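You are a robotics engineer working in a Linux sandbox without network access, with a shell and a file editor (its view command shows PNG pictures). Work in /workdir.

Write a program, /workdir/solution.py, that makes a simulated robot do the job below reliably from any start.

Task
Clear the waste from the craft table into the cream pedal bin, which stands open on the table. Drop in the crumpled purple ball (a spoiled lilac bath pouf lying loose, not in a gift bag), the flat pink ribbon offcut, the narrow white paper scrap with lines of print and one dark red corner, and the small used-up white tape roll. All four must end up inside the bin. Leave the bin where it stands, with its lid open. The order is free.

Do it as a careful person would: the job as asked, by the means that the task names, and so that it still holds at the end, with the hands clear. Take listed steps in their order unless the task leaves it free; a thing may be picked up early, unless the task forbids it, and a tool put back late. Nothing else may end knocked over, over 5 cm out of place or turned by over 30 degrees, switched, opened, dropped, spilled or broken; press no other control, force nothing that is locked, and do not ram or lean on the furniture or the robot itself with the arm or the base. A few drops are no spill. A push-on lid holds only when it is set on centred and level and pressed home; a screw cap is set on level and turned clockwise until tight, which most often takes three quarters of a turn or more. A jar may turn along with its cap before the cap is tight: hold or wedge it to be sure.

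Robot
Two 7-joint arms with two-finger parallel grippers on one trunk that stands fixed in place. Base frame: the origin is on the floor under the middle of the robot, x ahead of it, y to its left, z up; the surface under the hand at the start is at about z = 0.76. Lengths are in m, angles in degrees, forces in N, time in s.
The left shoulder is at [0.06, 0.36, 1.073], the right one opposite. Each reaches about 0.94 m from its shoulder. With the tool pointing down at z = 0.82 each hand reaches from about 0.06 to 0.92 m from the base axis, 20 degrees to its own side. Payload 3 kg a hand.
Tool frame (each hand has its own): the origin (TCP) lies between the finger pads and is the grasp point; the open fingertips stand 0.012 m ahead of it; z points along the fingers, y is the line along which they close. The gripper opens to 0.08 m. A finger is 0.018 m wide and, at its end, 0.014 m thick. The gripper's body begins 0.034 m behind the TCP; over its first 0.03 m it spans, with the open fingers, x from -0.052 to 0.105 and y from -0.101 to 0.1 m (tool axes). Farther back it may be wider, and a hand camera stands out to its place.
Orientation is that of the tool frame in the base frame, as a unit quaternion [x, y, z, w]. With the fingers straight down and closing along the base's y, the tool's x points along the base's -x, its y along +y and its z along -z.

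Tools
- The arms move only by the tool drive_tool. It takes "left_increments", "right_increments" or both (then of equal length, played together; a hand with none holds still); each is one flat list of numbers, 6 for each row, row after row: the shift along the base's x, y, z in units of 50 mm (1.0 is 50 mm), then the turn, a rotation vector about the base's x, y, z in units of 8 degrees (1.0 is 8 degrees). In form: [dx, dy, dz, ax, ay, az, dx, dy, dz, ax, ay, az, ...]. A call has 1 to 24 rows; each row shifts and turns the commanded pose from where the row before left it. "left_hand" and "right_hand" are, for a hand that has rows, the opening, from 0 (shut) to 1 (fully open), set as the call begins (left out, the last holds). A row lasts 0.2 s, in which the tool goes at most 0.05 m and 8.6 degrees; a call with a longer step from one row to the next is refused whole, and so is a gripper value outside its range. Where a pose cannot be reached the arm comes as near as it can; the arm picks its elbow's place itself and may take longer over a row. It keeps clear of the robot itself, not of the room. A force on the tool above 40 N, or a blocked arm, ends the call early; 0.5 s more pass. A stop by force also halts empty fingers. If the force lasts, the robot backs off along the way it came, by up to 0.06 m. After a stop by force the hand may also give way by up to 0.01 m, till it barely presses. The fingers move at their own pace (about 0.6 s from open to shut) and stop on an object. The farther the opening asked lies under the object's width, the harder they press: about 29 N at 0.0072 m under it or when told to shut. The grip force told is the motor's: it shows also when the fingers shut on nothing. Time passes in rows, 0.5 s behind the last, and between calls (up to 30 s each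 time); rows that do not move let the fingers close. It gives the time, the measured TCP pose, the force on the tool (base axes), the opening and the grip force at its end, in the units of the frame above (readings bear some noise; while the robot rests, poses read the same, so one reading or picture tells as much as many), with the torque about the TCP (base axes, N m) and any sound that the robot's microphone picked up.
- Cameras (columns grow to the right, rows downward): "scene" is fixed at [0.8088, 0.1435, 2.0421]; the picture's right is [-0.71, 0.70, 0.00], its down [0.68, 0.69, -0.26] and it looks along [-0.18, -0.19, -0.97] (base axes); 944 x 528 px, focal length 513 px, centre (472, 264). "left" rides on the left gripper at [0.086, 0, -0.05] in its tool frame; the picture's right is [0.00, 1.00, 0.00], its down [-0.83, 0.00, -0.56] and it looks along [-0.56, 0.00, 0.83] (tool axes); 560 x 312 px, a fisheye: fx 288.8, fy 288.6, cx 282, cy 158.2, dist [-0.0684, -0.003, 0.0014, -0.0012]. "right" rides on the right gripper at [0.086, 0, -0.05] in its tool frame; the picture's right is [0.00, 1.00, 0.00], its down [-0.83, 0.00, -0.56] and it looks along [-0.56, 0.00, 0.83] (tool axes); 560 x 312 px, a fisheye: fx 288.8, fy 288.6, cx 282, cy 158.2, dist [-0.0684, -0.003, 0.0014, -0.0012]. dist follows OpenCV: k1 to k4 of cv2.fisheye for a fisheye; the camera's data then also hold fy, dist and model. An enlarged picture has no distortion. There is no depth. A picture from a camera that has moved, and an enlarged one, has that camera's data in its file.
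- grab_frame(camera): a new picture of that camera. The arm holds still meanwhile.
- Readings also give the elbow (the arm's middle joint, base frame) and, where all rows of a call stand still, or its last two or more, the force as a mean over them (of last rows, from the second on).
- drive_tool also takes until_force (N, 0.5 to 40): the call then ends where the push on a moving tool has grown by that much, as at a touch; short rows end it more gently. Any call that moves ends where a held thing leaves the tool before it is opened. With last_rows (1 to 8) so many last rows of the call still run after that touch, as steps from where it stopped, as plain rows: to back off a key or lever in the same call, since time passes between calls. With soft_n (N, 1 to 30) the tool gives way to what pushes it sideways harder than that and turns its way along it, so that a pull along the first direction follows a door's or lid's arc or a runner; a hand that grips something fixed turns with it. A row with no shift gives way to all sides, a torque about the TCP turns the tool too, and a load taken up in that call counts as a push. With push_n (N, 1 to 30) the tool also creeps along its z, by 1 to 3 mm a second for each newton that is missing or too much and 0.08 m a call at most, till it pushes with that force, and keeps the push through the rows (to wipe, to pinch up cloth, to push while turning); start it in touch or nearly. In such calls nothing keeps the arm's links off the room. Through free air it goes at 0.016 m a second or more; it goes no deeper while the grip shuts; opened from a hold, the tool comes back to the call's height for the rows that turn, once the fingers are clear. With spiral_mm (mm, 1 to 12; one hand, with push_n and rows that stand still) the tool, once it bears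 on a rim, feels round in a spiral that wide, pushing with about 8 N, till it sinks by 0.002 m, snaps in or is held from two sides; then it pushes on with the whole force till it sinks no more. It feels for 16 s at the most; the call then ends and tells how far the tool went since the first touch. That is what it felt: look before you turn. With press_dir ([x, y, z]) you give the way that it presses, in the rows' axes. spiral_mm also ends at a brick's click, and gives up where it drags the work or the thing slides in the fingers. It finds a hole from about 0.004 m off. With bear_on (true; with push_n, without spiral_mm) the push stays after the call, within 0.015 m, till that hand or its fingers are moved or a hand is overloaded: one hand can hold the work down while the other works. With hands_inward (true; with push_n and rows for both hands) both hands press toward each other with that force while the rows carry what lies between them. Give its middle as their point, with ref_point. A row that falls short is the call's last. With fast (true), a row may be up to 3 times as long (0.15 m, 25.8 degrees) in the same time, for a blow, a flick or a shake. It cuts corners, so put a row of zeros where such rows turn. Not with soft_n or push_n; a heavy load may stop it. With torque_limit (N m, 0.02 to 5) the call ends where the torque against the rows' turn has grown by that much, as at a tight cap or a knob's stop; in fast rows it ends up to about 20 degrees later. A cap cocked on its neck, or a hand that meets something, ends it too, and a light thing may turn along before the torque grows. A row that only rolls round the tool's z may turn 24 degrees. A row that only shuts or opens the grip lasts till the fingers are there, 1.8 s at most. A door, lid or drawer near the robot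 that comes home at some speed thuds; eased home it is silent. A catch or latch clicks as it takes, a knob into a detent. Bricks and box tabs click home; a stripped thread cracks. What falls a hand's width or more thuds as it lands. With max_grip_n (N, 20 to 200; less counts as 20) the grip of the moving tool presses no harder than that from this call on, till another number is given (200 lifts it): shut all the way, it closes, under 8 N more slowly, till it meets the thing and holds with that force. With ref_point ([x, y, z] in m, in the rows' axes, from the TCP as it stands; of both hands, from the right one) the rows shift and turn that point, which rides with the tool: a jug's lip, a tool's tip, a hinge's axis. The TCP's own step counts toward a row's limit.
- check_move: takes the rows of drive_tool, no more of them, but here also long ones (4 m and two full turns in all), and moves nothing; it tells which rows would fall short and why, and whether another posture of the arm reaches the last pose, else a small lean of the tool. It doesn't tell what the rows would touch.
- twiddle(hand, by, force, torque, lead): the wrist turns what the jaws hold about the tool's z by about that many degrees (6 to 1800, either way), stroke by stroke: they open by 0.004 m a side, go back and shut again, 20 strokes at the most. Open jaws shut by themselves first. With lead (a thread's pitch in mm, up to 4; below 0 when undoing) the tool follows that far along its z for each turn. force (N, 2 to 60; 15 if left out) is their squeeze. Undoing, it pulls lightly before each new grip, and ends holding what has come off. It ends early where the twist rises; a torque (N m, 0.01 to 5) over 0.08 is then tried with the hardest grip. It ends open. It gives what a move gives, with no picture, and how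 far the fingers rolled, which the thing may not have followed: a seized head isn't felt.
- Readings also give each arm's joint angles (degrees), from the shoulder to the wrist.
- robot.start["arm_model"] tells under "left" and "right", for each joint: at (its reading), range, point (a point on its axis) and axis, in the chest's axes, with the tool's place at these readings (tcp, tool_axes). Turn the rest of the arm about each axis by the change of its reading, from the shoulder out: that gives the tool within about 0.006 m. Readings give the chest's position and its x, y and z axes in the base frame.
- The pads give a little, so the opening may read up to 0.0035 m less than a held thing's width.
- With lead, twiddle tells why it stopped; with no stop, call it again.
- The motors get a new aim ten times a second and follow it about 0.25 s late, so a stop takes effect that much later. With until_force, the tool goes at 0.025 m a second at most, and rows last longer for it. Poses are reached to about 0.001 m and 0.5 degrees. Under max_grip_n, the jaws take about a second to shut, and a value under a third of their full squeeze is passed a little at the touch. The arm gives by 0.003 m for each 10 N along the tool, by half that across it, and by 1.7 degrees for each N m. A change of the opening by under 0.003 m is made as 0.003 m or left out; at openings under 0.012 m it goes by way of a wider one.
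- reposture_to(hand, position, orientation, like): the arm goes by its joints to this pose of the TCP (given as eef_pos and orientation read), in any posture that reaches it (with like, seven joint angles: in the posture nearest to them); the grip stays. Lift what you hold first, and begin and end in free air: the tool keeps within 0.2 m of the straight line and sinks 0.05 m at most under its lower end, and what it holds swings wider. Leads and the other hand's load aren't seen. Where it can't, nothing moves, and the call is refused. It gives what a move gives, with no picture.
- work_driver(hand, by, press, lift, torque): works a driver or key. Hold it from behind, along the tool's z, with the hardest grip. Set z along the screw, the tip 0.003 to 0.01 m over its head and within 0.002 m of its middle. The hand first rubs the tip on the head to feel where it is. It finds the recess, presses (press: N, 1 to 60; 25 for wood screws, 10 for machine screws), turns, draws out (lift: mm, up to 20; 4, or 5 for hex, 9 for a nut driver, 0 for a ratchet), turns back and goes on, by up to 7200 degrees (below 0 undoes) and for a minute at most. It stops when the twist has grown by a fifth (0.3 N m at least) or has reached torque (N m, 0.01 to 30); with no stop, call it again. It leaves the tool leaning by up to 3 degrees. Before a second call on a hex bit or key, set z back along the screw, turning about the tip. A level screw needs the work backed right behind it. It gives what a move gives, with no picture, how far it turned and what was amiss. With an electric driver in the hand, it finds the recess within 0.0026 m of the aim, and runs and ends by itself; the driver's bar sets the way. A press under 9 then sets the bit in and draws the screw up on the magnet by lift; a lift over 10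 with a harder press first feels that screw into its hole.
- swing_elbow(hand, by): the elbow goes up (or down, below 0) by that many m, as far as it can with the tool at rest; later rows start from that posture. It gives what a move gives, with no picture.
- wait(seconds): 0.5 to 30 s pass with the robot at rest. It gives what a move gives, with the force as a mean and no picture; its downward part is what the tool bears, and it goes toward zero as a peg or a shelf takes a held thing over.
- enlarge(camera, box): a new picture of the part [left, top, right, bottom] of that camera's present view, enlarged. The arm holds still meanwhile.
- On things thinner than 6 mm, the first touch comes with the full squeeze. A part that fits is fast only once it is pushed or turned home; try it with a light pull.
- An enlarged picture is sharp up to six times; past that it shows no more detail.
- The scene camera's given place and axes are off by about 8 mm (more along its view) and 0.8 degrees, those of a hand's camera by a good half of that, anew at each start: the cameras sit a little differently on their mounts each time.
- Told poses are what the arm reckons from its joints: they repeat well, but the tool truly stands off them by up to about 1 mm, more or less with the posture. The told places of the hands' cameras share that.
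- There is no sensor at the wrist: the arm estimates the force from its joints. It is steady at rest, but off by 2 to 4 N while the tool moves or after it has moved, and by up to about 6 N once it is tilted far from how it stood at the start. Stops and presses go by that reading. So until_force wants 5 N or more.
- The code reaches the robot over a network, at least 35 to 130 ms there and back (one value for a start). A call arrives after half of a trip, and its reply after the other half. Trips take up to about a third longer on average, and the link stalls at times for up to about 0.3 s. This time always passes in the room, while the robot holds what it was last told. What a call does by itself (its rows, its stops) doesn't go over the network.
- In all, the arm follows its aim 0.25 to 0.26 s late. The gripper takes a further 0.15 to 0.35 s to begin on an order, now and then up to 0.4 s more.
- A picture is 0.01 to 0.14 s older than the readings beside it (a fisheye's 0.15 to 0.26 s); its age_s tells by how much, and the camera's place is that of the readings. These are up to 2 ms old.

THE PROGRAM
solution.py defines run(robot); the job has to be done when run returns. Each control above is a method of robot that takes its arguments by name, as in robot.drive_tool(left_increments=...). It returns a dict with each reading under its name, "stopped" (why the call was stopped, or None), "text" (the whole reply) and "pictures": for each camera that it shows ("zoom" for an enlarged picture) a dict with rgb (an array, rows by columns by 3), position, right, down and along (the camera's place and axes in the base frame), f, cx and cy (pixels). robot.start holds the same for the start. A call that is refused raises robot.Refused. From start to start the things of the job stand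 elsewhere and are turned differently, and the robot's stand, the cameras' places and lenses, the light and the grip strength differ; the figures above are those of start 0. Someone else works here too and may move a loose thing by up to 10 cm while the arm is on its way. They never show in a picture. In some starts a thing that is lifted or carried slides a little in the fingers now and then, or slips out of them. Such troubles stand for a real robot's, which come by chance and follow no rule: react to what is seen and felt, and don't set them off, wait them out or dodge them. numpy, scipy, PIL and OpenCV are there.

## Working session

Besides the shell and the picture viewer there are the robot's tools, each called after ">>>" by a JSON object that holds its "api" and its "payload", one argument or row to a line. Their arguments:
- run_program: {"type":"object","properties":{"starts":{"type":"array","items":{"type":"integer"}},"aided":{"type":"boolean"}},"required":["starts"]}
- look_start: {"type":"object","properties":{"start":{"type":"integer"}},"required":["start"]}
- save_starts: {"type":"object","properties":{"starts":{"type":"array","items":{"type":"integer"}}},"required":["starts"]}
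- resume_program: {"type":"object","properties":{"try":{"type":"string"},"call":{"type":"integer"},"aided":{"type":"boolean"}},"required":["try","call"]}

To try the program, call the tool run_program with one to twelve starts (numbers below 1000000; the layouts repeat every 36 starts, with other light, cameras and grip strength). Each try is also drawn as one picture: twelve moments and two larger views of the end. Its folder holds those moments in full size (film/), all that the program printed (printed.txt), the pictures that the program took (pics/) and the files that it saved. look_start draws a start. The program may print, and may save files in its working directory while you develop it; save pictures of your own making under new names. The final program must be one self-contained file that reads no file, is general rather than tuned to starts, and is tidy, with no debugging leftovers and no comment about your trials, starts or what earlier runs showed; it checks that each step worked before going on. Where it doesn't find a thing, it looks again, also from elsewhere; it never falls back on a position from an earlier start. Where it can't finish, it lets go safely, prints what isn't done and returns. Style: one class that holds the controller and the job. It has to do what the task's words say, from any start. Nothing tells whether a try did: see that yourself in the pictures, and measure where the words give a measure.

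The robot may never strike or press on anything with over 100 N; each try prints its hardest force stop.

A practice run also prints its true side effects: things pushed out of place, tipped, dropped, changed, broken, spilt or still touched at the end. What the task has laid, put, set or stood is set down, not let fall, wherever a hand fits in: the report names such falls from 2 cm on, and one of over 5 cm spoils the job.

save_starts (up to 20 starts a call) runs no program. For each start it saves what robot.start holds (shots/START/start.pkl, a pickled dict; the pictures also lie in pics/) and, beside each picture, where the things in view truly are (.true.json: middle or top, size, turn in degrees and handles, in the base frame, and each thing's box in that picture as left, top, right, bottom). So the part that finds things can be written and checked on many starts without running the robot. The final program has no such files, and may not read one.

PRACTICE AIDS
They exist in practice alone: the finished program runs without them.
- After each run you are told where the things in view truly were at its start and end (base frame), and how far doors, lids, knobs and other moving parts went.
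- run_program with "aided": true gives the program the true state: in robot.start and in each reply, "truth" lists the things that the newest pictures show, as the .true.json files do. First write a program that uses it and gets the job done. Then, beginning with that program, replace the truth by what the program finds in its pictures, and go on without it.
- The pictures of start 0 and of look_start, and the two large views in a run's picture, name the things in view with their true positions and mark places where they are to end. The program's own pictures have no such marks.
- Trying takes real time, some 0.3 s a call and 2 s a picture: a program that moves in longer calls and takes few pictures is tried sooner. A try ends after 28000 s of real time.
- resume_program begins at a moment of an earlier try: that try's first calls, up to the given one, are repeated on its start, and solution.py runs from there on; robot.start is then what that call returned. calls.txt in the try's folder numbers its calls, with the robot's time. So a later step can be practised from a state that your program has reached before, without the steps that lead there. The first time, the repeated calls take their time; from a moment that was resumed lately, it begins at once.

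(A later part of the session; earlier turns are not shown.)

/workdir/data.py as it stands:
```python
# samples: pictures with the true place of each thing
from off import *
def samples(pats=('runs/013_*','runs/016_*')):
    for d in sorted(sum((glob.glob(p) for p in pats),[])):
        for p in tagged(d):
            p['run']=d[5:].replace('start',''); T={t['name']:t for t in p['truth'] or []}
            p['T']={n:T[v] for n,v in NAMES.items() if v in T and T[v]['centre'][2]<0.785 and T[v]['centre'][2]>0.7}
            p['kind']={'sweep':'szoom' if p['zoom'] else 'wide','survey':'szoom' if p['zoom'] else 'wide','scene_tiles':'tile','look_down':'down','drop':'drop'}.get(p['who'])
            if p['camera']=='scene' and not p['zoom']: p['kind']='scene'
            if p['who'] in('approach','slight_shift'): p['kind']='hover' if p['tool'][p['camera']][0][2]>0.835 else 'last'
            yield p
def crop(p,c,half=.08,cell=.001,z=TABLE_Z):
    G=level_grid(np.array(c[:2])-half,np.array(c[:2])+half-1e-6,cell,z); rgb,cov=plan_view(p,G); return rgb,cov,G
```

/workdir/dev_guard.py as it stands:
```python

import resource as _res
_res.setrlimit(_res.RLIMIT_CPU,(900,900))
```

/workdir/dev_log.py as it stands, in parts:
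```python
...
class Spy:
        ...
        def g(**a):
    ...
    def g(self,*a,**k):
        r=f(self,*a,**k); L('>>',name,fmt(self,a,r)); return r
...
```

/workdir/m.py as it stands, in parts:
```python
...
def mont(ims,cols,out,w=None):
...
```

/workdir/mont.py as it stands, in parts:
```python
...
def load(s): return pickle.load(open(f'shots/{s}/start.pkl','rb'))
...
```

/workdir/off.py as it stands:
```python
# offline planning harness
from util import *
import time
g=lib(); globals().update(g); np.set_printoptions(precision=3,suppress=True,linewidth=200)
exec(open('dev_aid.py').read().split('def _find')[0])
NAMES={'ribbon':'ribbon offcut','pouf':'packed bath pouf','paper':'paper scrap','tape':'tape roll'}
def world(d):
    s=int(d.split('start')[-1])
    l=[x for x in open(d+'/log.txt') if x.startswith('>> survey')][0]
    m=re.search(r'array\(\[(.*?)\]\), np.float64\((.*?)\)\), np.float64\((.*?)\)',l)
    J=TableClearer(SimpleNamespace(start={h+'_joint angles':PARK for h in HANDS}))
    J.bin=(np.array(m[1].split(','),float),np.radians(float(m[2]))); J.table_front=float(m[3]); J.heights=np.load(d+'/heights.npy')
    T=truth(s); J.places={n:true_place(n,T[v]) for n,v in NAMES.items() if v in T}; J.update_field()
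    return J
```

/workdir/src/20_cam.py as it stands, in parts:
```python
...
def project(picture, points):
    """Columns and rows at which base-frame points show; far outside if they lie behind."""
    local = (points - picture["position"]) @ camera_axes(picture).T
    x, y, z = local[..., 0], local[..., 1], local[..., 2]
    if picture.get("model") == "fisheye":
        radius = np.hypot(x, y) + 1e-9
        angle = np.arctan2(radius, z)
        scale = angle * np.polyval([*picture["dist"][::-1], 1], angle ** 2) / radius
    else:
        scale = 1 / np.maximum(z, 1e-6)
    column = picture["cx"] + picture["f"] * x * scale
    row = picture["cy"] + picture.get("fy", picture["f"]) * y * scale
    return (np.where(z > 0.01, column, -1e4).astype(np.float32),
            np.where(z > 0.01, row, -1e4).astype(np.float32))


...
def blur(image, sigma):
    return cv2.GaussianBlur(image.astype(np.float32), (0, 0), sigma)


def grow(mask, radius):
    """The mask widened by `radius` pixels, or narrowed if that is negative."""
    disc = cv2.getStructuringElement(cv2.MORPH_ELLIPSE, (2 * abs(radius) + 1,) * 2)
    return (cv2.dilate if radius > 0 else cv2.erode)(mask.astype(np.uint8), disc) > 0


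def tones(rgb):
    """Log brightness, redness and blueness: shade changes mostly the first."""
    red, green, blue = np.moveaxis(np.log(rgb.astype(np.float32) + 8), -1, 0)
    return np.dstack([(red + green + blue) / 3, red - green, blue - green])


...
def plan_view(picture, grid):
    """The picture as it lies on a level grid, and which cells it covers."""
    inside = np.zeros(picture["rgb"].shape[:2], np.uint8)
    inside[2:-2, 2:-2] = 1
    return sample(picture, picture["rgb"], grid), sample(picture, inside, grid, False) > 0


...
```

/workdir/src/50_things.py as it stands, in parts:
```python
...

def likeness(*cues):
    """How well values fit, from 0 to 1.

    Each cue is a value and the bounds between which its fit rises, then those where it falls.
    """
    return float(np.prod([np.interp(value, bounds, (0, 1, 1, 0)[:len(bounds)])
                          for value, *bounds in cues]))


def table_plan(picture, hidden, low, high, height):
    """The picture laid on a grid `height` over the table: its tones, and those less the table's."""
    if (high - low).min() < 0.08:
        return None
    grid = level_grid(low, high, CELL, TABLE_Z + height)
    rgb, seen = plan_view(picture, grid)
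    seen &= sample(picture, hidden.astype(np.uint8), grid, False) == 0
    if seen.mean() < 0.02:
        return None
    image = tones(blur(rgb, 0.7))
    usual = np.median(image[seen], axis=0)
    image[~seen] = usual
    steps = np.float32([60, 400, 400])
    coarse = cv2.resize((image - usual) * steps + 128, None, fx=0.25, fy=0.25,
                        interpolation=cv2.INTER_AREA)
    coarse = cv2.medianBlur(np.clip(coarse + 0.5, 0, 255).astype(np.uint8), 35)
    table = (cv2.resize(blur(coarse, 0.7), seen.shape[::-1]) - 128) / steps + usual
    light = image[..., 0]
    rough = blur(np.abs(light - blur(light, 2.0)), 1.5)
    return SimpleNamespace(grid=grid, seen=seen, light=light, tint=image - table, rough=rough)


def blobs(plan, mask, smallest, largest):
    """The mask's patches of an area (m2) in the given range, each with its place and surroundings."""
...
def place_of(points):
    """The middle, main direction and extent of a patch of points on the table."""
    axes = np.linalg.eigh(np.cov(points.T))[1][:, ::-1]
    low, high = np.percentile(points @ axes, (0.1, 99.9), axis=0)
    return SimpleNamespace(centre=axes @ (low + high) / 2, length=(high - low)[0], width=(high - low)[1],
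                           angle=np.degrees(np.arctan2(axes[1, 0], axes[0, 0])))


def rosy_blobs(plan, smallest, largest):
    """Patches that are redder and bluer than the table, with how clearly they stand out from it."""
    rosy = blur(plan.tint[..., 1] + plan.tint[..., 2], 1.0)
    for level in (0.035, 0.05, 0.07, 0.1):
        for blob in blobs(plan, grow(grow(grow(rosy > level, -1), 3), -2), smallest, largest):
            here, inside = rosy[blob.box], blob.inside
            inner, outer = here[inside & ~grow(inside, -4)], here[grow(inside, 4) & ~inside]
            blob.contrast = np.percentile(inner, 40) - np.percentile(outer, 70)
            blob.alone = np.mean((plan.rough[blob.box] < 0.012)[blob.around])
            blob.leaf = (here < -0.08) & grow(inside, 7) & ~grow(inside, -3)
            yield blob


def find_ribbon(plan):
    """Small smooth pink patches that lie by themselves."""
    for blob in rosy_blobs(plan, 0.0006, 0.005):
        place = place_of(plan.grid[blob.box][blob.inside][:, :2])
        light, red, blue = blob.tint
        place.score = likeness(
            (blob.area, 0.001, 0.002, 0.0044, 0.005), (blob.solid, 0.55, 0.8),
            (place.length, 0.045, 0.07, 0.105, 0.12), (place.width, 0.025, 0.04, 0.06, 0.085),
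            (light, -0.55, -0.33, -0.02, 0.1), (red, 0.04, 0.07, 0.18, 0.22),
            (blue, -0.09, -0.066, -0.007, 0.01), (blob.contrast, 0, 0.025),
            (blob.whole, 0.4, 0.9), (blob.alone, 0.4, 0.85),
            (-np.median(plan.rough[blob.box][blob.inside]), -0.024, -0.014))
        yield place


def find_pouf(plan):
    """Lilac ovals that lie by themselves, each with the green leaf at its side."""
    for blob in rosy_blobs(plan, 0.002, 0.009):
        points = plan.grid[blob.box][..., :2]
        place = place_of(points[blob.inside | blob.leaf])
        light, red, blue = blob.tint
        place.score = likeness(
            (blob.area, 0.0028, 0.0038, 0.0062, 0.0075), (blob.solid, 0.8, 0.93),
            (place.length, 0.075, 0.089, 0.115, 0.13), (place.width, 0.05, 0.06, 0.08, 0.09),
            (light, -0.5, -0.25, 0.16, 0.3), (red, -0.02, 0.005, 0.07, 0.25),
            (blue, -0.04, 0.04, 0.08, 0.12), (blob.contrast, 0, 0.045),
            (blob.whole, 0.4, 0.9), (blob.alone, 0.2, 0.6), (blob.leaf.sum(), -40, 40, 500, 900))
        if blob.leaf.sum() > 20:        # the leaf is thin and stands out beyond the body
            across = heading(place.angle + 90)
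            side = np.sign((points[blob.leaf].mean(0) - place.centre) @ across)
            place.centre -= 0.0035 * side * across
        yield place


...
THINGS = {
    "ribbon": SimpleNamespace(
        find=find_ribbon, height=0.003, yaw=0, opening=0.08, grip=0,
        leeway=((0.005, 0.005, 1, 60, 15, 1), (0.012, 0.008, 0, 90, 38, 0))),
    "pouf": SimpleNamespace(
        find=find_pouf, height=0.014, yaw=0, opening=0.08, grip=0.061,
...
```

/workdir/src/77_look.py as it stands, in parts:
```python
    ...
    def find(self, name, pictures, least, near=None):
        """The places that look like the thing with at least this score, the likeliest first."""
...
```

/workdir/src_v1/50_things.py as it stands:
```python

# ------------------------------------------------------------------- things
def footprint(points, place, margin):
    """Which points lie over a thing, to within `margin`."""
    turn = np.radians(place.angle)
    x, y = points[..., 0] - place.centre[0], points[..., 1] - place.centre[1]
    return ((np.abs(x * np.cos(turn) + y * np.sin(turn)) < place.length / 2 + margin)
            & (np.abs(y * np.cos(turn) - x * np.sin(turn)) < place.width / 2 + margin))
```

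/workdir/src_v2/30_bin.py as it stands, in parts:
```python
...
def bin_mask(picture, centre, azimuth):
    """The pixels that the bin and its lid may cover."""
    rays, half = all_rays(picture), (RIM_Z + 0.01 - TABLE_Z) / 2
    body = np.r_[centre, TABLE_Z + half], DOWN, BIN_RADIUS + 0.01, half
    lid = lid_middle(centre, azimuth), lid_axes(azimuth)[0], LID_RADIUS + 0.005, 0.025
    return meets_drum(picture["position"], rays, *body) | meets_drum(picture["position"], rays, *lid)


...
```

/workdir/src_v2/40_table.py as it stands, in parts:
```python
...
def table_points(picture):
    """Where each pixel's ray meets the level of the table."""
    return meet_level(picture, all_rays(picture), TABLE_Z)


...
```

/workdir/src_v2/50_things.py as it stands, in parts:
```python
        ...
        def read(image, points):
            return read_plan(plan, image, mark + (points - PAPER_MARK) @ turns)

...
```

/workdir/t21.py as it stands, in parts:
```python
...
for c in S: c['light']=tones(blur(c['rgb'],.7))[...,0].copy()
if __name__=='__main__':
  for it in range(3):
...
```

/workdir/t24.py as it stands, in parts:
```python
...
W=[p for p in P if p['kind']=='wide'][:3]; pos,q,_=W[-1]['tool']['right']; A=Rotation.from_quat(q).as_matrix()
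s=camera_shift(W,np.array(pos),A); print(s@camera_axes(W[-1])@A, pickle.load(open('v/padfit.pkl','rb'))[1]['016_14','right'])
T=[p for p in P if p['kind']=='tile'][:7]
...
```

View /workdir/v/a.png

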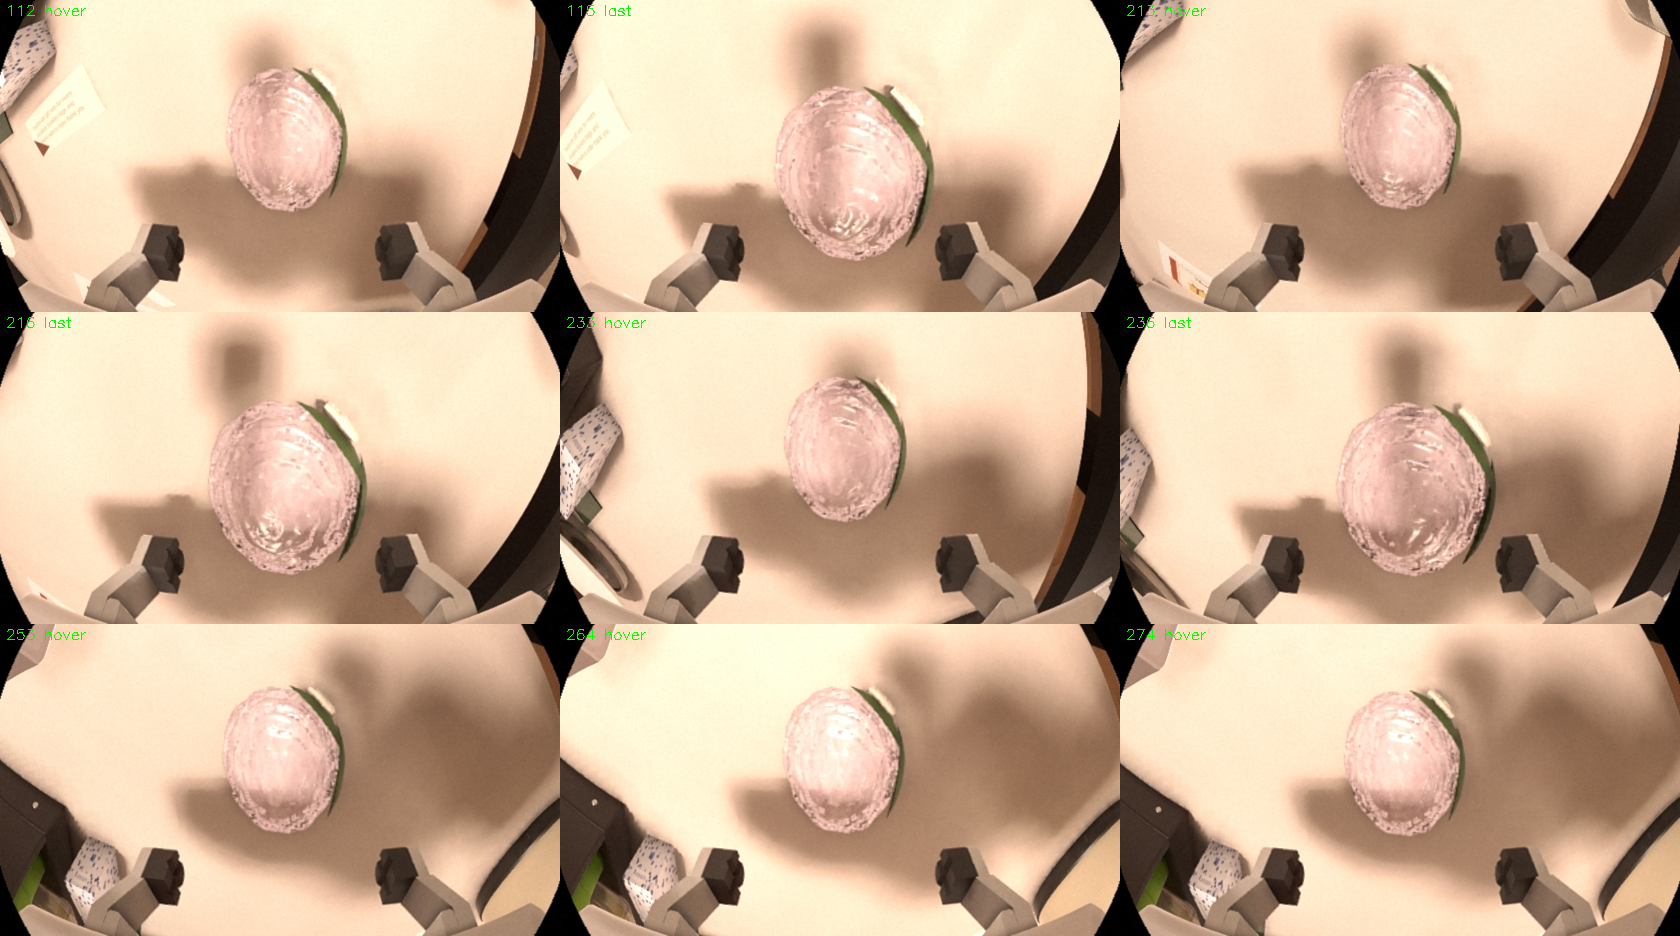

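```bash
cd /workdir && sed -n '97,100p' runs/017_start43/calls.txt | cut -c1-400; cat > t25.py <<'E'
from data import *
import dev_guard
d='runs/017_start43'; ims=[]
for p in samples((d,)):
    if p['file'].split('/')[-1][:3] in('253','233'):
        c=np.array([.499,-.281]); plan=table_plan(p,np.zeros(p['rgb'].shape[:2],bool),c-.2,c+.2,.014)
        img=tones(blur(plan_view(p,plan.grid)[0],.7))
        for v in(plan.tint[...,1]+plan.tint[...,2],plan.tint[...,1]*1.5,plan.tint[...,2]*1.5,(img[...,2]-np.median(img[...,2][plan.seen]))*1.5):
            ims.append(np.clip(v*800+128,0,255).astype(np.uint8))
        ims.append(plan_view(p,plan.grid)[0][...,::-1])
mont(ims,5,'v/a.png')
E
python t25.py
```

```text
97 163.0 s drive_tool
98 164.9 s drive_tool
99 166.2 s drive_tool
100 167.6 s drive_tool
```

View /workdir/v/a.png

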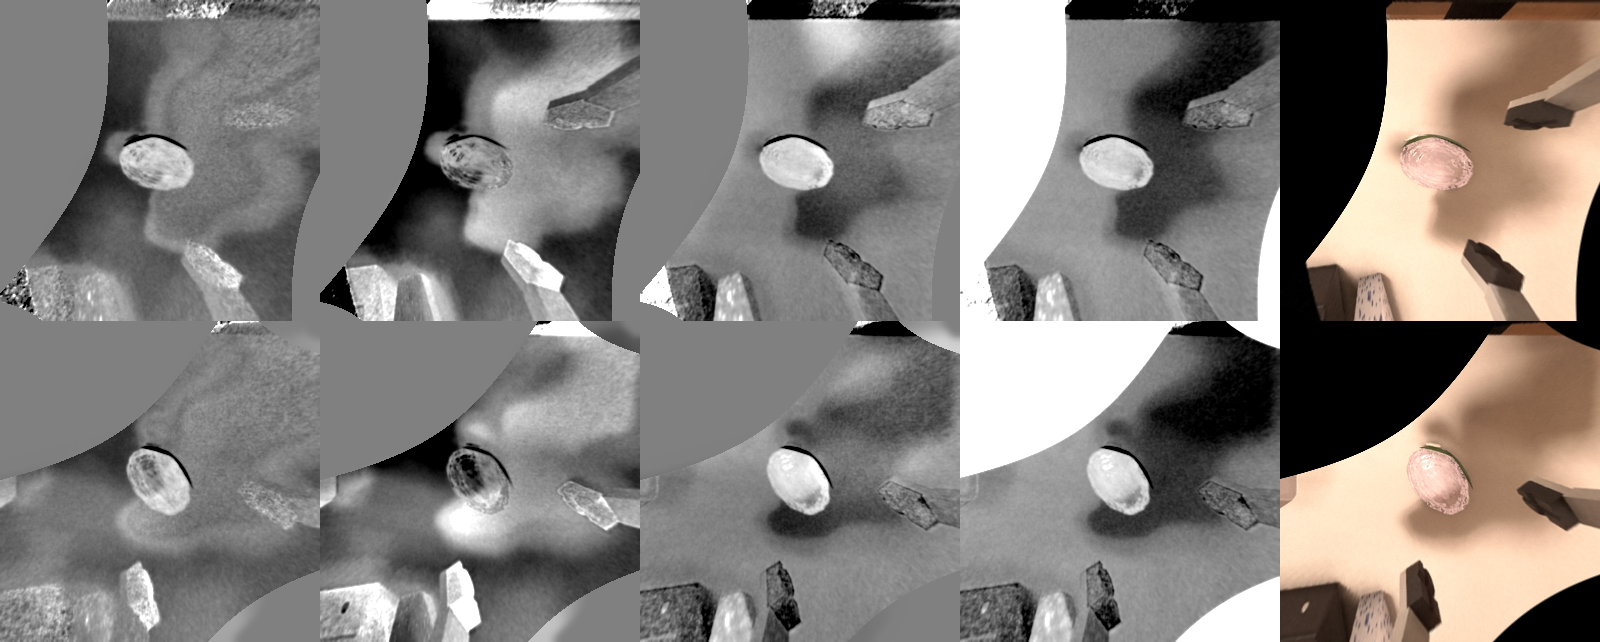

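```bash
cd /workdir && cat > t26.py <<'E'
# scores and errors of the true candidates in near pictures; usage: t26.py [kinds]
from data import *
import dev_guard,sys
from multiprocessing import Pool
PAD_,SH=pickle.load(open('v/padfit.pkl','rb'))
KINDS=sys.argv[1].split(',')
def one(d):
    J=world(d); out=[]; last={}
    for p in samples((d,)):
        if p['kind'] not in('down','hover','last'): continue
        name=p['name']; t=p['T'].get(name); A=Rotation.from_quat(p['tool'][p['camera']][1]).as_matrix()
        if (p['run'],p['camera']) in SH: p['position']=p['position']+A@SH[p['run'],p['camera']]
        if p['truth']:
            if not t: continue
            c=np.array(t['centre'][:2])
        elif p['kind']=='down':
            f=J.find(name,[p],.4); last[name]=f[0].centre if f else None; c=last[name]
        else: c=last.get(name)
        if c is None or p['kind'] not in KINDS: continue
        F=J.find(name,[p],0,c); tr=[f for f in F if np.linalg.norm(f.centre-c)<.025]; fa=[f for f in F if np.linalg.norm(f.centre-c)>.05]
        out.append((name,p['kind'],p['run']+':'+p['file'].split('/')[-1][:3],tr[0].score if tr else 0,fa[0].score if fa else 0,np.linalg.norm(tr[0].centre-c)*1e3 if tr and p['truth'] else 0))
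    return out
if __name__=='__main__':
    with Pool(2) as P: R=sum(P.map(one,sorted(sum((glob.glob('runs/%s_*'%k) for k in sys.argv[2].split(',')),[]))),[])
    for n in THINGS:
        for k in KINDS:
            r=[x for x in R if x[:2]==(n,k)]
            print(n,k,len(r),'low',[(round(x[3],2),x[2]) for x in sorted(r,key=lambda x:x[3])[:4]],'false',[(round(x[4],2),x[2]) for x in sorted(r,key=lambda x:-x[4])[:2]],'err',[(round(float(x[5]),1),x[2]) for x in sorted(r,key=lambda x:-x[5])[:2]])
E
python - <<'E'
s=open('src/50_things.py').read()
s=s.replace("np.interp(value, bounds, (0, 1, 1, 0)[:len(bounds)])","np.interp(value, bounds, (0.05, 1, 1, 0.05)[:len(bounds)])").replace("fit rises, then those where it falls","fit rises, then those where it falls")
open('src/50_things.py','w').write(s)
E
timeout 280 python t26.py down,hover,last 013,016,017
python - <<'E'
s=open('src/50_things.py').read()
s=s.replace('''    image = tones(blur(rgb, 0.7))
    usual''','''    image = tones(restore_red(blur(rgb, 0.7), seen))
    usual''')
s=s.replace('''def table_plan(''','''def restore_red(rgb, seen):
    """Overexposure cuts off the red first: gives it back its usual share there."""
    red, green = rgb[..., 0], rgb[..., 1]
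    bright = seen & (red > 190) & (red < 235)
    if bright.any():
        usual = green * np.median(red[bright] / (green[bright] + 1))
        red += np.clip((red - 235) / 15, 0, 1) * np.maximum(usual - red, 0)
    return rgb


def table_plan(''')
open('src/50_things.py','w').write(s)
E
echo; timeout 280 python t26.py down,hover,last 013,016,017
```

```text
ribbon down 33 low [(0.62, '013_29:052'), (0.7, '017_46:069'), (0.71, '013_33:049'), (0.8, '017_47:073')] false [(0.0, '016_1:219'), (0.0, '016_27:075')] err [(6.8, '013_18:044'), (5.8, '016_14:068')]
ribbon hover 40 low [(0.57, '016_1:103'), (0.61, '013_24:052'), (0.7, '016_27:083'), (0.74, '016_1:093')] false [(0.0, '016_27:083'), (0.0, '017_43:075')] err [(10.2, '013_24:052'), (6.1, '016_31:096')]
ribbon last 27 low [(0.72, '017_43:079'), (0.91, '016_27:087'), (1.0, '013_0:054'), (1.0, '013_10:132')] false [(0.03, '017_43:079'), (0.02, '013_24:055')] err [(5.1, '013_17:054'), (4.5, '013_0:054')]
pouf down 37 low [(1.0, '013_0:070'), (1.0, '013_1:053'), (1.0, '013_10:065'), (1.0, '013_14:072')] false [(0.0, '013_10:065'), (0.0, '016_1:130')] err [(6.8, '016_25:103'), (6.5, '013_3:158')]
pouf hover 35 low [(0.0, '017_43:274'), (0.01, '017_43:264'), (0.31, '013_24:077'), (0.69, '017_43:253')] false [(0.02, '017_43:233'), (0.01, '017_42:110')] err [(4.6, '016_34:117'), (4.4, '016_1:280')]
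pouf last 32 low [(0.5, '013_24:081'), (0.95, '016_25:112'), (0.97, '016_1:284'), (0.99, '013_0:078')] false [(0.01, '016_1:284'), (0.01, '016_25:112')] err [(5.4, '013_0:078'), (4.5, '016_34:120')]
paper down 38 low [(1.0, '013_0:092'), (1.0, '013_1:078'), (1.0, '013_1:130'), (1.0, '013_1:156')] false [(0.21, '017_42:140'), (0.09, '013_24:095')] err [(8.4, '013_18:089'), (7.8, '013_33:098')]
paper hover 31 low [(0.62, '013_24:099'), (0.7, '016_27:165'), (0.73, '017_43:139'), (0.88, '017_40:148')] false [(0.16, '013_2:097'), (0.12, '016_27:165')] err [(4.6, '013_1:082'), (4.2, '016_17:158')]
paper last 23 low [(0, '017_40:152'), (0.47, '017_43:142'), (0.65, '017_42:155'), (0.71, '017_47:143')] false [(0.28, '017_40:152'), (0.05, '017_41:141')] err [(4.4, '016_17:162'), (4.2, '013_29:110')]
tape down 30 low [(1.0, '013_0:116'), (1.0, '013_1:089'), (1.0, '013_10:095'), (1.0, '013_17:112')] false [(0.24, '016_14:204'), (0.22, '016_10:200')] err [(6.7, '013_24:144'), (6.4, '013_0:116')]
tape hover 38 low [(0.6, '016_27:208'), (0.61, '017_41:178'), (0.64, '016_14:213'), (0.74, '013_14:108')] false [(0.3, '013_0:118'), (0.29, '013_33:129')] err [(3.7, '013_24:122'), (3.7, '013_10:098')]
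tape last 34 low [(0.05, '016_14:217'), (0.07, '017_41:181'), (0.14, '013_14:111'), (0.28, '017_43:184')] false [(0.38, '013_33:133'), (0.38, '013_10:101')] err [(4.2, '013_14:111'), (3.9, '016_14:217')]

ribbon down 33 low [(0.62, '013_29:052'), (0.7, '017_46:069'), (0.71, '013_33:049'), (0.8, '017_47:073')] false [(0.0, '016_1:219'), (0.0, '016_27:075')] err [(6.8, '013_18:044'), (5.9, '016_14:068')]
ribbon hover 40 low [(0.39, '013_24:052'), (0.57, '016_1:103'), (0.74, '016_1:093'), (0.78, '013_14:049')] false [(0.03, '017_43:075'), (0.01, '016_31:085')] err [(10.3, '013_24:052'), (6.1, '016_31:096')]
ribbon last 27 low [(0.91, '016_27:087'), (1.0, '017_43:079'), (1.0, '013_0:054'), (1.0, '013_10:132')] false [(0.02, '017_42:077'), (0.0, '013_33:059')] err [(5.1, '013_17:054'), (4.5, '013_0:054')]
pouf down 37 low [(0.79, '013_24:073'), (1.0, '013_0:070'), (1.0, '013_1:053'), (1.0, '013_10:065')] false [(0.0, '013_10:065'), (0.0, '016_1:130')] err [(6.8, '016_25:103'), (6.5, '013_3:158')]
pouf hover 35 low [(0.0, '013_24:077'), (0.6, '017_43:264'), (0.6, '017_43:253'), (0.66, '017_43:274')] false [(0.01, '013_24:077'), (0.01, '016_25:108')] err [(14.8, '013_24:077'), (4.7, '013_14:076')]
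pouf last 32 low [(0.3, '013_24:081'), (0.95, '016_25:112'), (0.97, '016_1:284'), (0.99, '013_0:078')] false [(0.01, '016_1:284'), (0.01, '016_25:112')] err [(5.4, '013_0:078'), (4.6, '016_34:120')]
paper down 38 low [(1.0, '013_0:092'), (1.0, '013_1:078'), (1.0, '013_1:130'), (1.0, '013_1:156')] false [(0.21, '017_42:140'), (0.09, '013_24:095')] err [(8.4, '013_18:089'), (7.8, '013_33:098')]
paper hover 31 low [(0.66, '016_27:165'), (0.67, '013_24:099'), (0.87, '017_43:139'), (0.88, '017_40:148')] false [(0.16, '013_2:097'), (0.12, '016_27:165')] err [(4.6, '013_1:082'), (4.2, '016_17:158')]
paper last 23 low [(0, '017_40:152'), (0.45, '017_43:142'), (0.69, '017_42:155'), (0.71, '017_47:143')] false [(0.28, '017_40:152'), (0.05, '017_41:141')] err [(4.4, '016_17:162'), (4.2, '013_29:110')]
tape down 30 low [(1.0, '013_0:116'), (1.0, '013_1:089'), (1.0, '013_10:095'), (1.0, '013_17:112')] false [(0.24, '016_14:204'), (0.22, '016_10:200')] err [(6.7, '013_24:144'), (6.4, '013_0:116')]
tape hover 38 low [(0.61, '017_41:178'), (0.64, '016_14:213'), (0.72, '016_27:208'), (0.74, '013_14:108')] false [(0.3, '013_0:118'), (0.29, '013_33:129')] err [(3.7, '013_24:122'), (3.7, '013_10:098')]
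tape last 34 low [(0.06, '016_14:217'), (0.07, '017_41:181'), (0.14, '013_14:111'), (0.28, '017_43:184')] false [(0.38, '013_33:133'), (0.38, '013_10:101')] err [(4.2, '013_14:111'), (3.9, '016_14:217')]
```

```bash
cd /workdir && cat > pv.py <<'E'
# picture, plan views and cue values: pv.py run:num:name ...
from data import *
import sys
ims=[]
def spy(*cues):
    v=L0(*cues); spy.last=[(round(float(c[0]),4),round(float(L0(c)),2)) for c in cues]; return v
L0=g['likeness']; g['likeness']=spy
for a in sys.argv[1:]:
    run,num,name=a.split(':'); d='runs/'+run.replace('_','_start'); J=world(d)
    p=[p for p in samples((d,)) if p['file'].split('/')[-1][:3]==num][0]
    if p['camera']=='scene': c=J.places[name].centre
    elif p['zoom']: c=table_points(p)[p['rgb'].shape[0]//2,p['rgb'].shape[1]//2,:2]
    else:
        A=Rotation.from_quat(p['tool'][p['camera']][1]).as_matrix(); o=np.array(p['tool'][p['camera']][0]); c=(o+A[:,2]*(o[2]-.772)/-A[2,2])[:2]
    plan=table_plan(p,bin_mask(p,*J.bin),c-.2,c+.2,THINGS[name].height)
    C=[(f,spy.last) for f in THINGS[name].find(plan)]
    for f,cu in sorted([x for x in C if np.linalg.norm(x[0].centre-c)<.07],key=lambda x:-x[0].score)[:2]: print(a,(f.centre-c).round(3),round(f.angle),round(f.score,2),[(k,*x) for k,x in enumerate(cu) if x[1]<.9])
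    im=p['rgb'][...,::-1]; im=cv2.resize(im,None,fx=320/im.shape[0],fy=320/im.shape[0],interpolation=cv2.INTER_AREA)
    row=[np.pad(im,((0,0),(0,max(0,580-im.shape[1])),(0,0)))]+[np.dstack([np.clip(v[:320,:320]+128,0,255).astype(np.uint8)]*3) for v in(plan.tint[...,0]*300,(plan.tint[...,1]+plan.tint[...,2])*800,plan.tint[...,2]*1200)]
    ims.append(np.hstack(row))
mont(ims,1,'v/a.png')
E
timeout 300 python pv.py 013_24:077:pouf 017_40:152:paper 016_14:217:tape 013_24:052:ribbon
```

```text
017_40:152:paper [-0.007  0.   ] 18 0.45 [(4, 0.6268, 0.49)]
016_14:217:tape [ 0.019 -0.01 ] 0 0.1 [(0, 0.7206, 0.46), (1, -0.4836, 0.51), (3, 0.3662, 0.61), (6, 0.6944, 0.78)]
016_14:217:tape [-0.029 -0.016] 0 0.01 [(0, 0.69, 0.38), (1, -0.5647, 0.47), (2, 0.1376, 0.05), (4, 0.025, 0.72), (6, 0.6944, 0.78)]
013_24:052:ribbon [-0.006  0.007] 146 0.44 [(2, 0.06, 0.62), (6, -0.0725, 0.74)]
013_24:052:ribbon [-0.005  0.006] 146 0.25 [(2, 0.0563, 0.48), (4, -0.3559, 0.89), (6, -0.0754, 0.63)]
```

View /workdir/v/a.png

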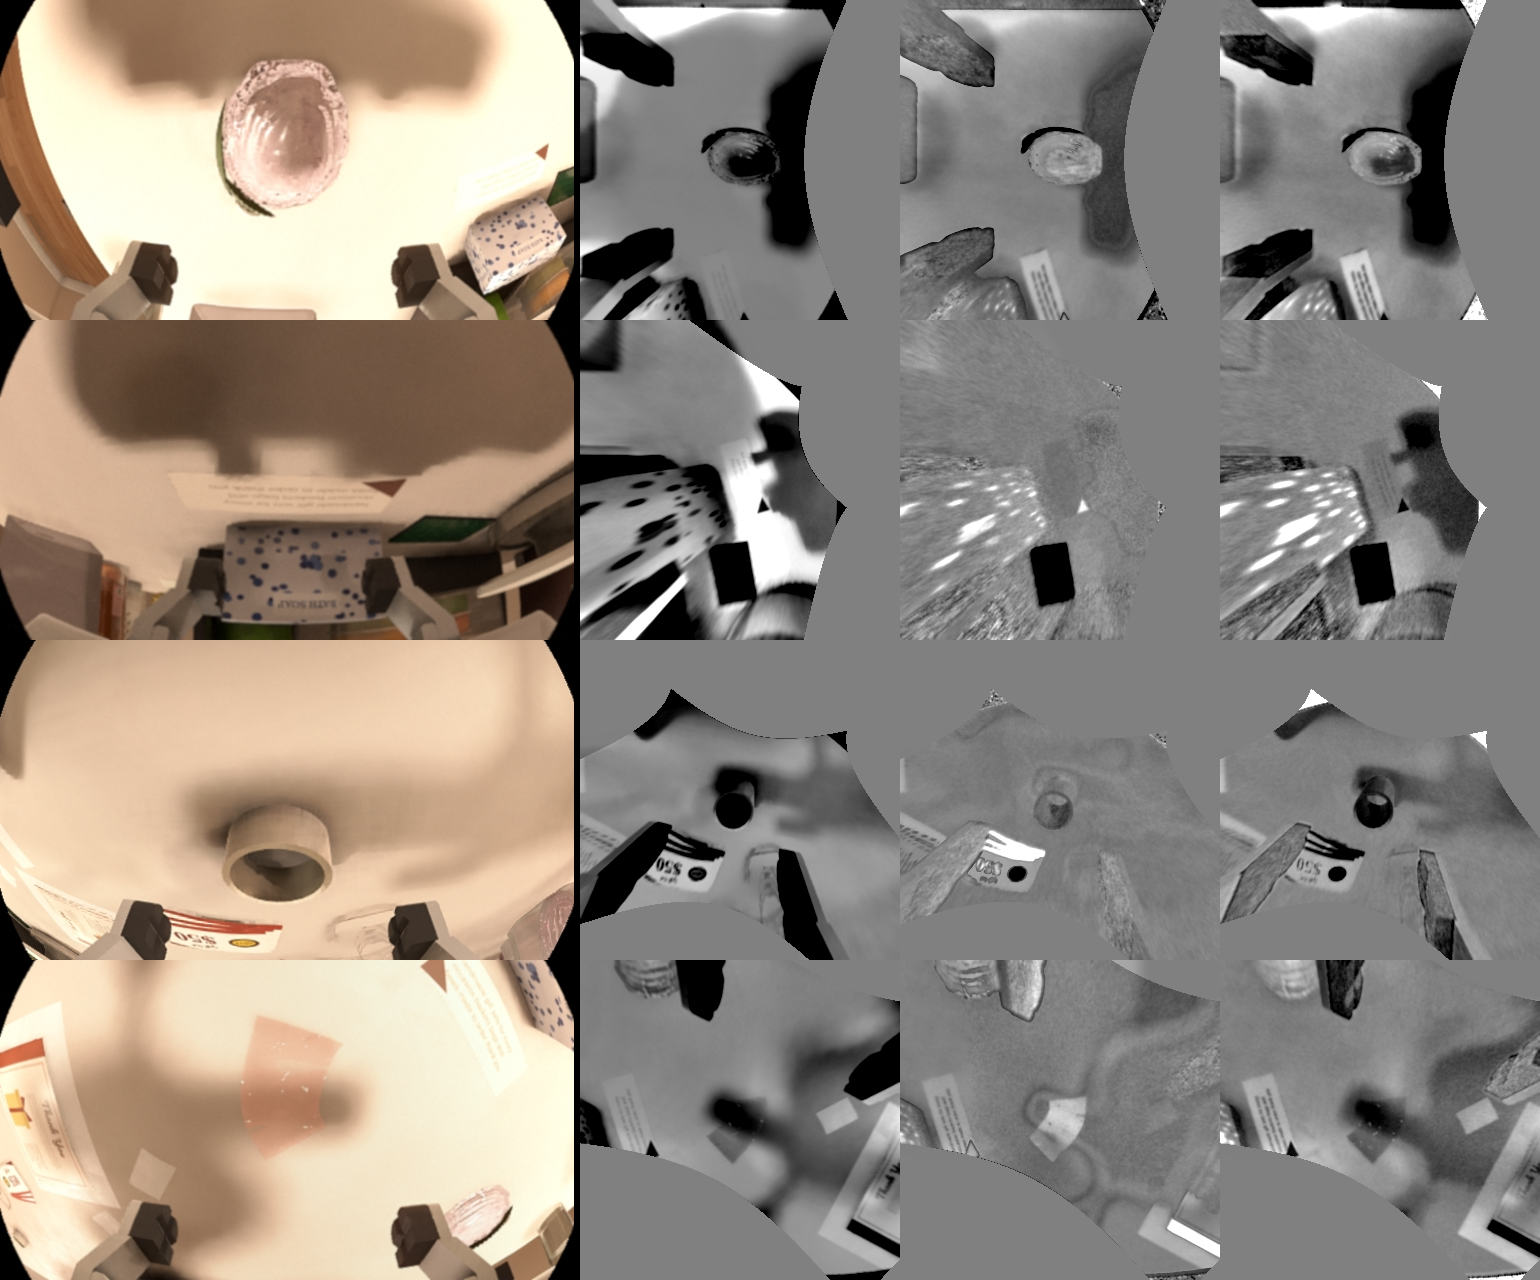

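```bash
cd /workdir && python - <<'E'
s=open('src/50_things.py').read()
a=s.index('def restore_red'); b=s.index('def table_plan')
s=s[:a]+s[b:]
s=s.replace('tones(restore_red(blur(rgb, 0.7), seen))','tones(blur(rgb, 0.7))')
s=s.replace('''            blob.leaf = (here < -0.08) & grow(inside, 7) & ~grow(inside, -3)
''','''            blob.leaf = ((here < -0.08) & (plan.tint[blob.box][..., 0] < -0.05)
                         & grow(inside, 7) & ~grow(inside, -3))
''')
s=s.replace('(red, -0.02, 0.005, 0.07, 0.25)','(red, -0.08, 0.005, 0.07, 0.25)').replace('(0.035, 0.05, 0.07, 0.1)','(0.035, 0.05, 0.07, 0.1, 0.02)')
open('src/50_things.py','w').write(s)
E
timeout 280 python t26.py down,hover,last 013,016,017 | head -6; timeout 200 python pv.py 017_43:264:pouf 017_43:274:pouf 013_24:077:pouf
```

```text
ribbon down 33 low [(0.96, '017_46:069'), (0.97, '013_29:052'), (0.98, '016_1:219'), (0.99, '013_1:146')] false [(0.01, '017_45:069'), (0.0, '013_1:120')] err [(6.4, '013_18:044'), (5.8, '016_14:068')]
ribbon hover 40 low [(0.57, '016_1:103'), (0.61, '013_24:052'), (0.7, '016_27:083'), (0.74, '016_1:093')] false [(0.04, '013_24:052'), (0.03, '016_25:076')] err [(10.2, '013_24:052'), (6.1, '016_31:096')]
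ribbon last 27 low [(0.72, '017_43:079'), (0.91, '016_27:087'), (1.0, '013_0:054'), (1.0, '013_10:132')] false [(0.11, '013_24:055'), (0.04, '016_25:080')] err [(5.1, '013_17:054'), (4.5, '013_0:054')]
pouf down 37 low [(1.0, '013_0:070'), (1.0, '013_1:053'), (1.0, '013_10:065'), (1.0, '013_14:072')] false [(0.03, '013_10:065'), (0.02, '017_43:268')] err [(6.8, '016_25:103'), (6.5, '013_3:158')]
pouf hover 35 low [(0.0, '017_43:274'), (0.01, '017_43:264'), (0.31, '013_24:077'), (0.75, '017_43:253')] false [(0.15, '013_33:080'), (0.07, '013_24:077')] err [(4.6, '016_34:117'), (4.4, '016_1:280')]
pouf last 32 low [(0.5, '013_24:081'), (0.95, '016_25:112'), (0.97, '016_1:284'), (0.99, '016_17:124')] false [(0.09, '016_25:211'), (0.02, '016_1:284')] err [(5.2, '013_0:078'), (4.5, '016_10:125')]
017_43:264:pouf [ 0.021 -0.006] 149 0.01 [(1, 0.5858, 0.05), (2, 0.1169, 0.88), (5, 0.1094, 0.79), (6, -0.0174, 0.32), (7, 0.0334, 0.76)]
017_43:264:pouf [ 0.023 -0.001] 155 0.01 [(1, 0.6232, 0.05), (2, 0.12, 0.69), (3, 0.0829, 0.73), (5, 0.1021, 0.83), (6, -0.0186, 0.3)]
017_43:274:pouf [ 0.02  -0.007] 144 0.02 [(1, 0.6168, 0.05), (3, 0.0851, 0.52), (7, 0.0281, 0.64)]
017_43:274:pouf [ 0.021 -0.006] 152 0.0 [(1, 0.6549, 0.05), (2, 0.1189, 0.76), (3, 0.0884, 0.2), (6, 0.0286, 0.86), (7, 0.0305, 0.69)]
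013_24:077:pouf [-0.002  0.003] 81 0.14 [(1, 0.8823, 0.65), (5, 0.1703, 0.47), (6, -0.0041, 0.48)]
```

```bash
cd /workdir && python - <<'E'
s=open('src/50_things.py').read()
a=s.index('def rosy_blobs'); b=s.index('def find_ribbon')
s=s[:a]+'''def tinted_blobs(plan, red, blue, smallest, largest):
    """Patches that are redder and bluer than the table, by these weights, and how they stand out."""
    strength = blur(red * plan.tint[..., 1] + blue * plan.tint[..., 2], 1.0)
    for level in (0.035, 0.05, 0.07, 0.1, 0.02):
        for blob in blobs(plan, grow(grow(grow(strength > level, -1), 3), -2), smallest, largest):
            here, inside = strength[blob.box], blob.inside
            inner, outer = here[inside & ~grow(inside, -4)], here[grow(inside, 4) & ~inside]
            blob.contrast = np.percentile(inner, 40) - np.percentile(outer, 70)
            blob.alone = np.mean((plan.rough[blob.box] < 0.012)[blob.around])
            yield blob


'''+s[b:]
s=s.replace('rosy_blobs(plan, 0.0006, 0.005)','tinted_blobs(plan, 1, 1, 0.0006, 0.005)')
s=s.replace('''    for blob in rosy_blobs(plan, 0.002, 0.009):
        points = plan.grid[blob.box][..., :2]
        place = place_of(points[blob.inside | blob.leaf])
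''','''    green = (blur(plan.tint[..., 1] + plan.tint[..., 2], 1.0) < -0.08) & (plan.tint[..., 0] < -0.05)
    for blob in (*tinted_blobs(plan, 1, 1, 0.002, 0.009), *tinted_blobs(plan, 0, 2, 0.002, 0.009)):
        points = plan.grid[blob.box][..., :2]
        leaf = green[blob.box] & grow(blob.inside, 7) & ~grow(blob.inside, -3)
        place = place_of(points[blob.inside | leaf])
''').replace('blob.leaf','leaf')
open('src/50_things.py','w').write(s)
E
sed -i "s/for n in THINGS:/for n in sys.argv[3].split(',') if len(sys.argv)>3 else THINGS:/; s/        name=p\['name'\]; t=/        if len(sys.argv)>3 and p['name'] not in sys.argv[3]: continue\n        name=p['name']; t=/" t26.py
timeout 280 python t26.py down,hover,last 013,016,017 pouf
```

```text
pouf down 37 low [(1.0, '013_0:070'), (1.0, '013_1:053'), (1.0, '013_10:065'), (1.0, '013_14:072')] false [(0.05, '017_44:100'), (0.04, '013_33:076')] err [(6.8, '016_25:103'), (6.5, '013_3:158')]
pouf hover 35 low [(0.31, '013_24:077'), (0.52, '017_43:264'), (0.73, '017_43:274'), (0.75, '017_43:253')] false [(0.23, '017_43:233'), (0.19, '016_25:208')] err [(4.6, '016_34:117'), (4.4, '016_1:280')]
pouf last 32 low [(0.5, '013_24:081'), (0.97, '016_25:112'), (0.98, '016_1:284'), (1.0, '016_1:139')] false [(0.09, '016_25:211'), (0.02, '016_1:284')] err [(5.2, '013_0:078'), (4.5, '016_10:125')]
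```

```bash
cd /workdir && awk '/clear \(.pouf/{f=1} f' runs/017_start46/log.txt | grep '>> plan_pose\|slight_shift (' | head -8 | cut -c1-200; grep -h -A3 ">> look_down ('paper'" runs/017_*/log.txt | grep -o "plan_pose ('[a-z]*', 'cost [0-9.]* rooms \[0.0[0-2][^]]*\]', array(\[[^]]*\]" | cut -c1-170
```

```text
>> plan_pose ('right', 'cost 0.8 rooms [0.086 0.086]', array([  0.001,  -0.007,   0.012, -58.576,   0.146,  -0.419,   0.156]), array([ 0.648, -0.108,  1.233]), array([ 12.,  23.,   1.,  67.,  32., 101
>> plan_pose ('left', 'cost 1.6 rooms [0.044 0.044]', array([ 0.016,  0.006, -0.03 , 76.039, -1.482, -1.322,  0.129]), array([ 0.644, -0.008,  1.19 ]), array([18., 19.,  7., 83., 34., 73., 93.]))
>> plan_pose ('right', 'cost 23.1 rooms [0.003 0.016]', array([ 0.005,  0.003,  0.   , 11.561, 18.674,  0.   ,  0.859]), array([ 0.629, -0.04 ,  0.773]), array([ 44.,  35., -12., 102., -17.,  47., 108
>> plan_pose ('right', 'cost 7.8 rooms [0.029 0.029]', array([  0.005,  -0.003,   0.099, -50.885,   0.663,   3.456,  -0.845]), array([0.379, 0.228, 1.228]), array([ 56.,  28.,   7.,  56.,  -1.,  99., 
>> plan_pose None
>> slight_shift ('paper', array([-0.003, -0.004]))
>> slight_shift ('paper', array([0.   , 0.001]))
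>> plan_pose ('right', 'cost 11.6 rooms [0.033 0.033]', array([ -0.002,  -0.08 ,   0.067, -51.355, -22.525,  15.558,  -0.643]), array([0.565, 0.257, 1.228]), array([33., 36., 12., 60., 50., 67., 88.])
plan_pose ('right', 'cost 10.3 rooms [0.013 0.03 ]', array([ 0.003, -0.004,  0.   ,  4.573, 27.078,  0.   ,  0.522]
plan_pose ('right', 'cost 9.4 rooms [0.014 0.045]', array([ 0.004, -0.004,  0.   , -1.054, 26.699,  0.   ,  0.286]
plan_pose ('right', 'cost 10.9 rooms [0.013 0.029]', array([ 0.004,  0.002,  0.   ,  1.072, 26.438,  0.   , -0.582]
plan_pose ('right', 'cost 9.9 rooms [0.014 0.031]', array([ 0.004,  0.001,  0.   ,  1.705, 26.721,  0.   , -0.149]
plan_pose ('right', 'cost 11.4 rooms [0.013 0.032]', array([ 0.006, -0.001,  0.   ,  4.709, 23.902,  0.   , -0.683]
plan_pose ('right', 'cost 9.9 rooms [0.013 0.035]', array([ 0.004,  0.002,  0.   ,  2.832, 27.209,  0.   , -0.55 ]
plan_pose ('right', 'cost 23.1 rooms [0.003 0.016]', array([ 0.005,  0.003,  0.   , 11.561, 18.674,  0.   ,  0.859]
plan_pose ('right', 'cost 7.8 rooms [0.029 0.029]', array([  0.005,  -0.003,   0.099, -50.885,   0.663,   3.456,  -0.845]
plan_pose ('right', 'cost 9.2 rooms [0.015 0.033]', array([ 0.004,  0.003,  0.   ,  2.164, 26.504,  0.   ,  0.27 ]
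```

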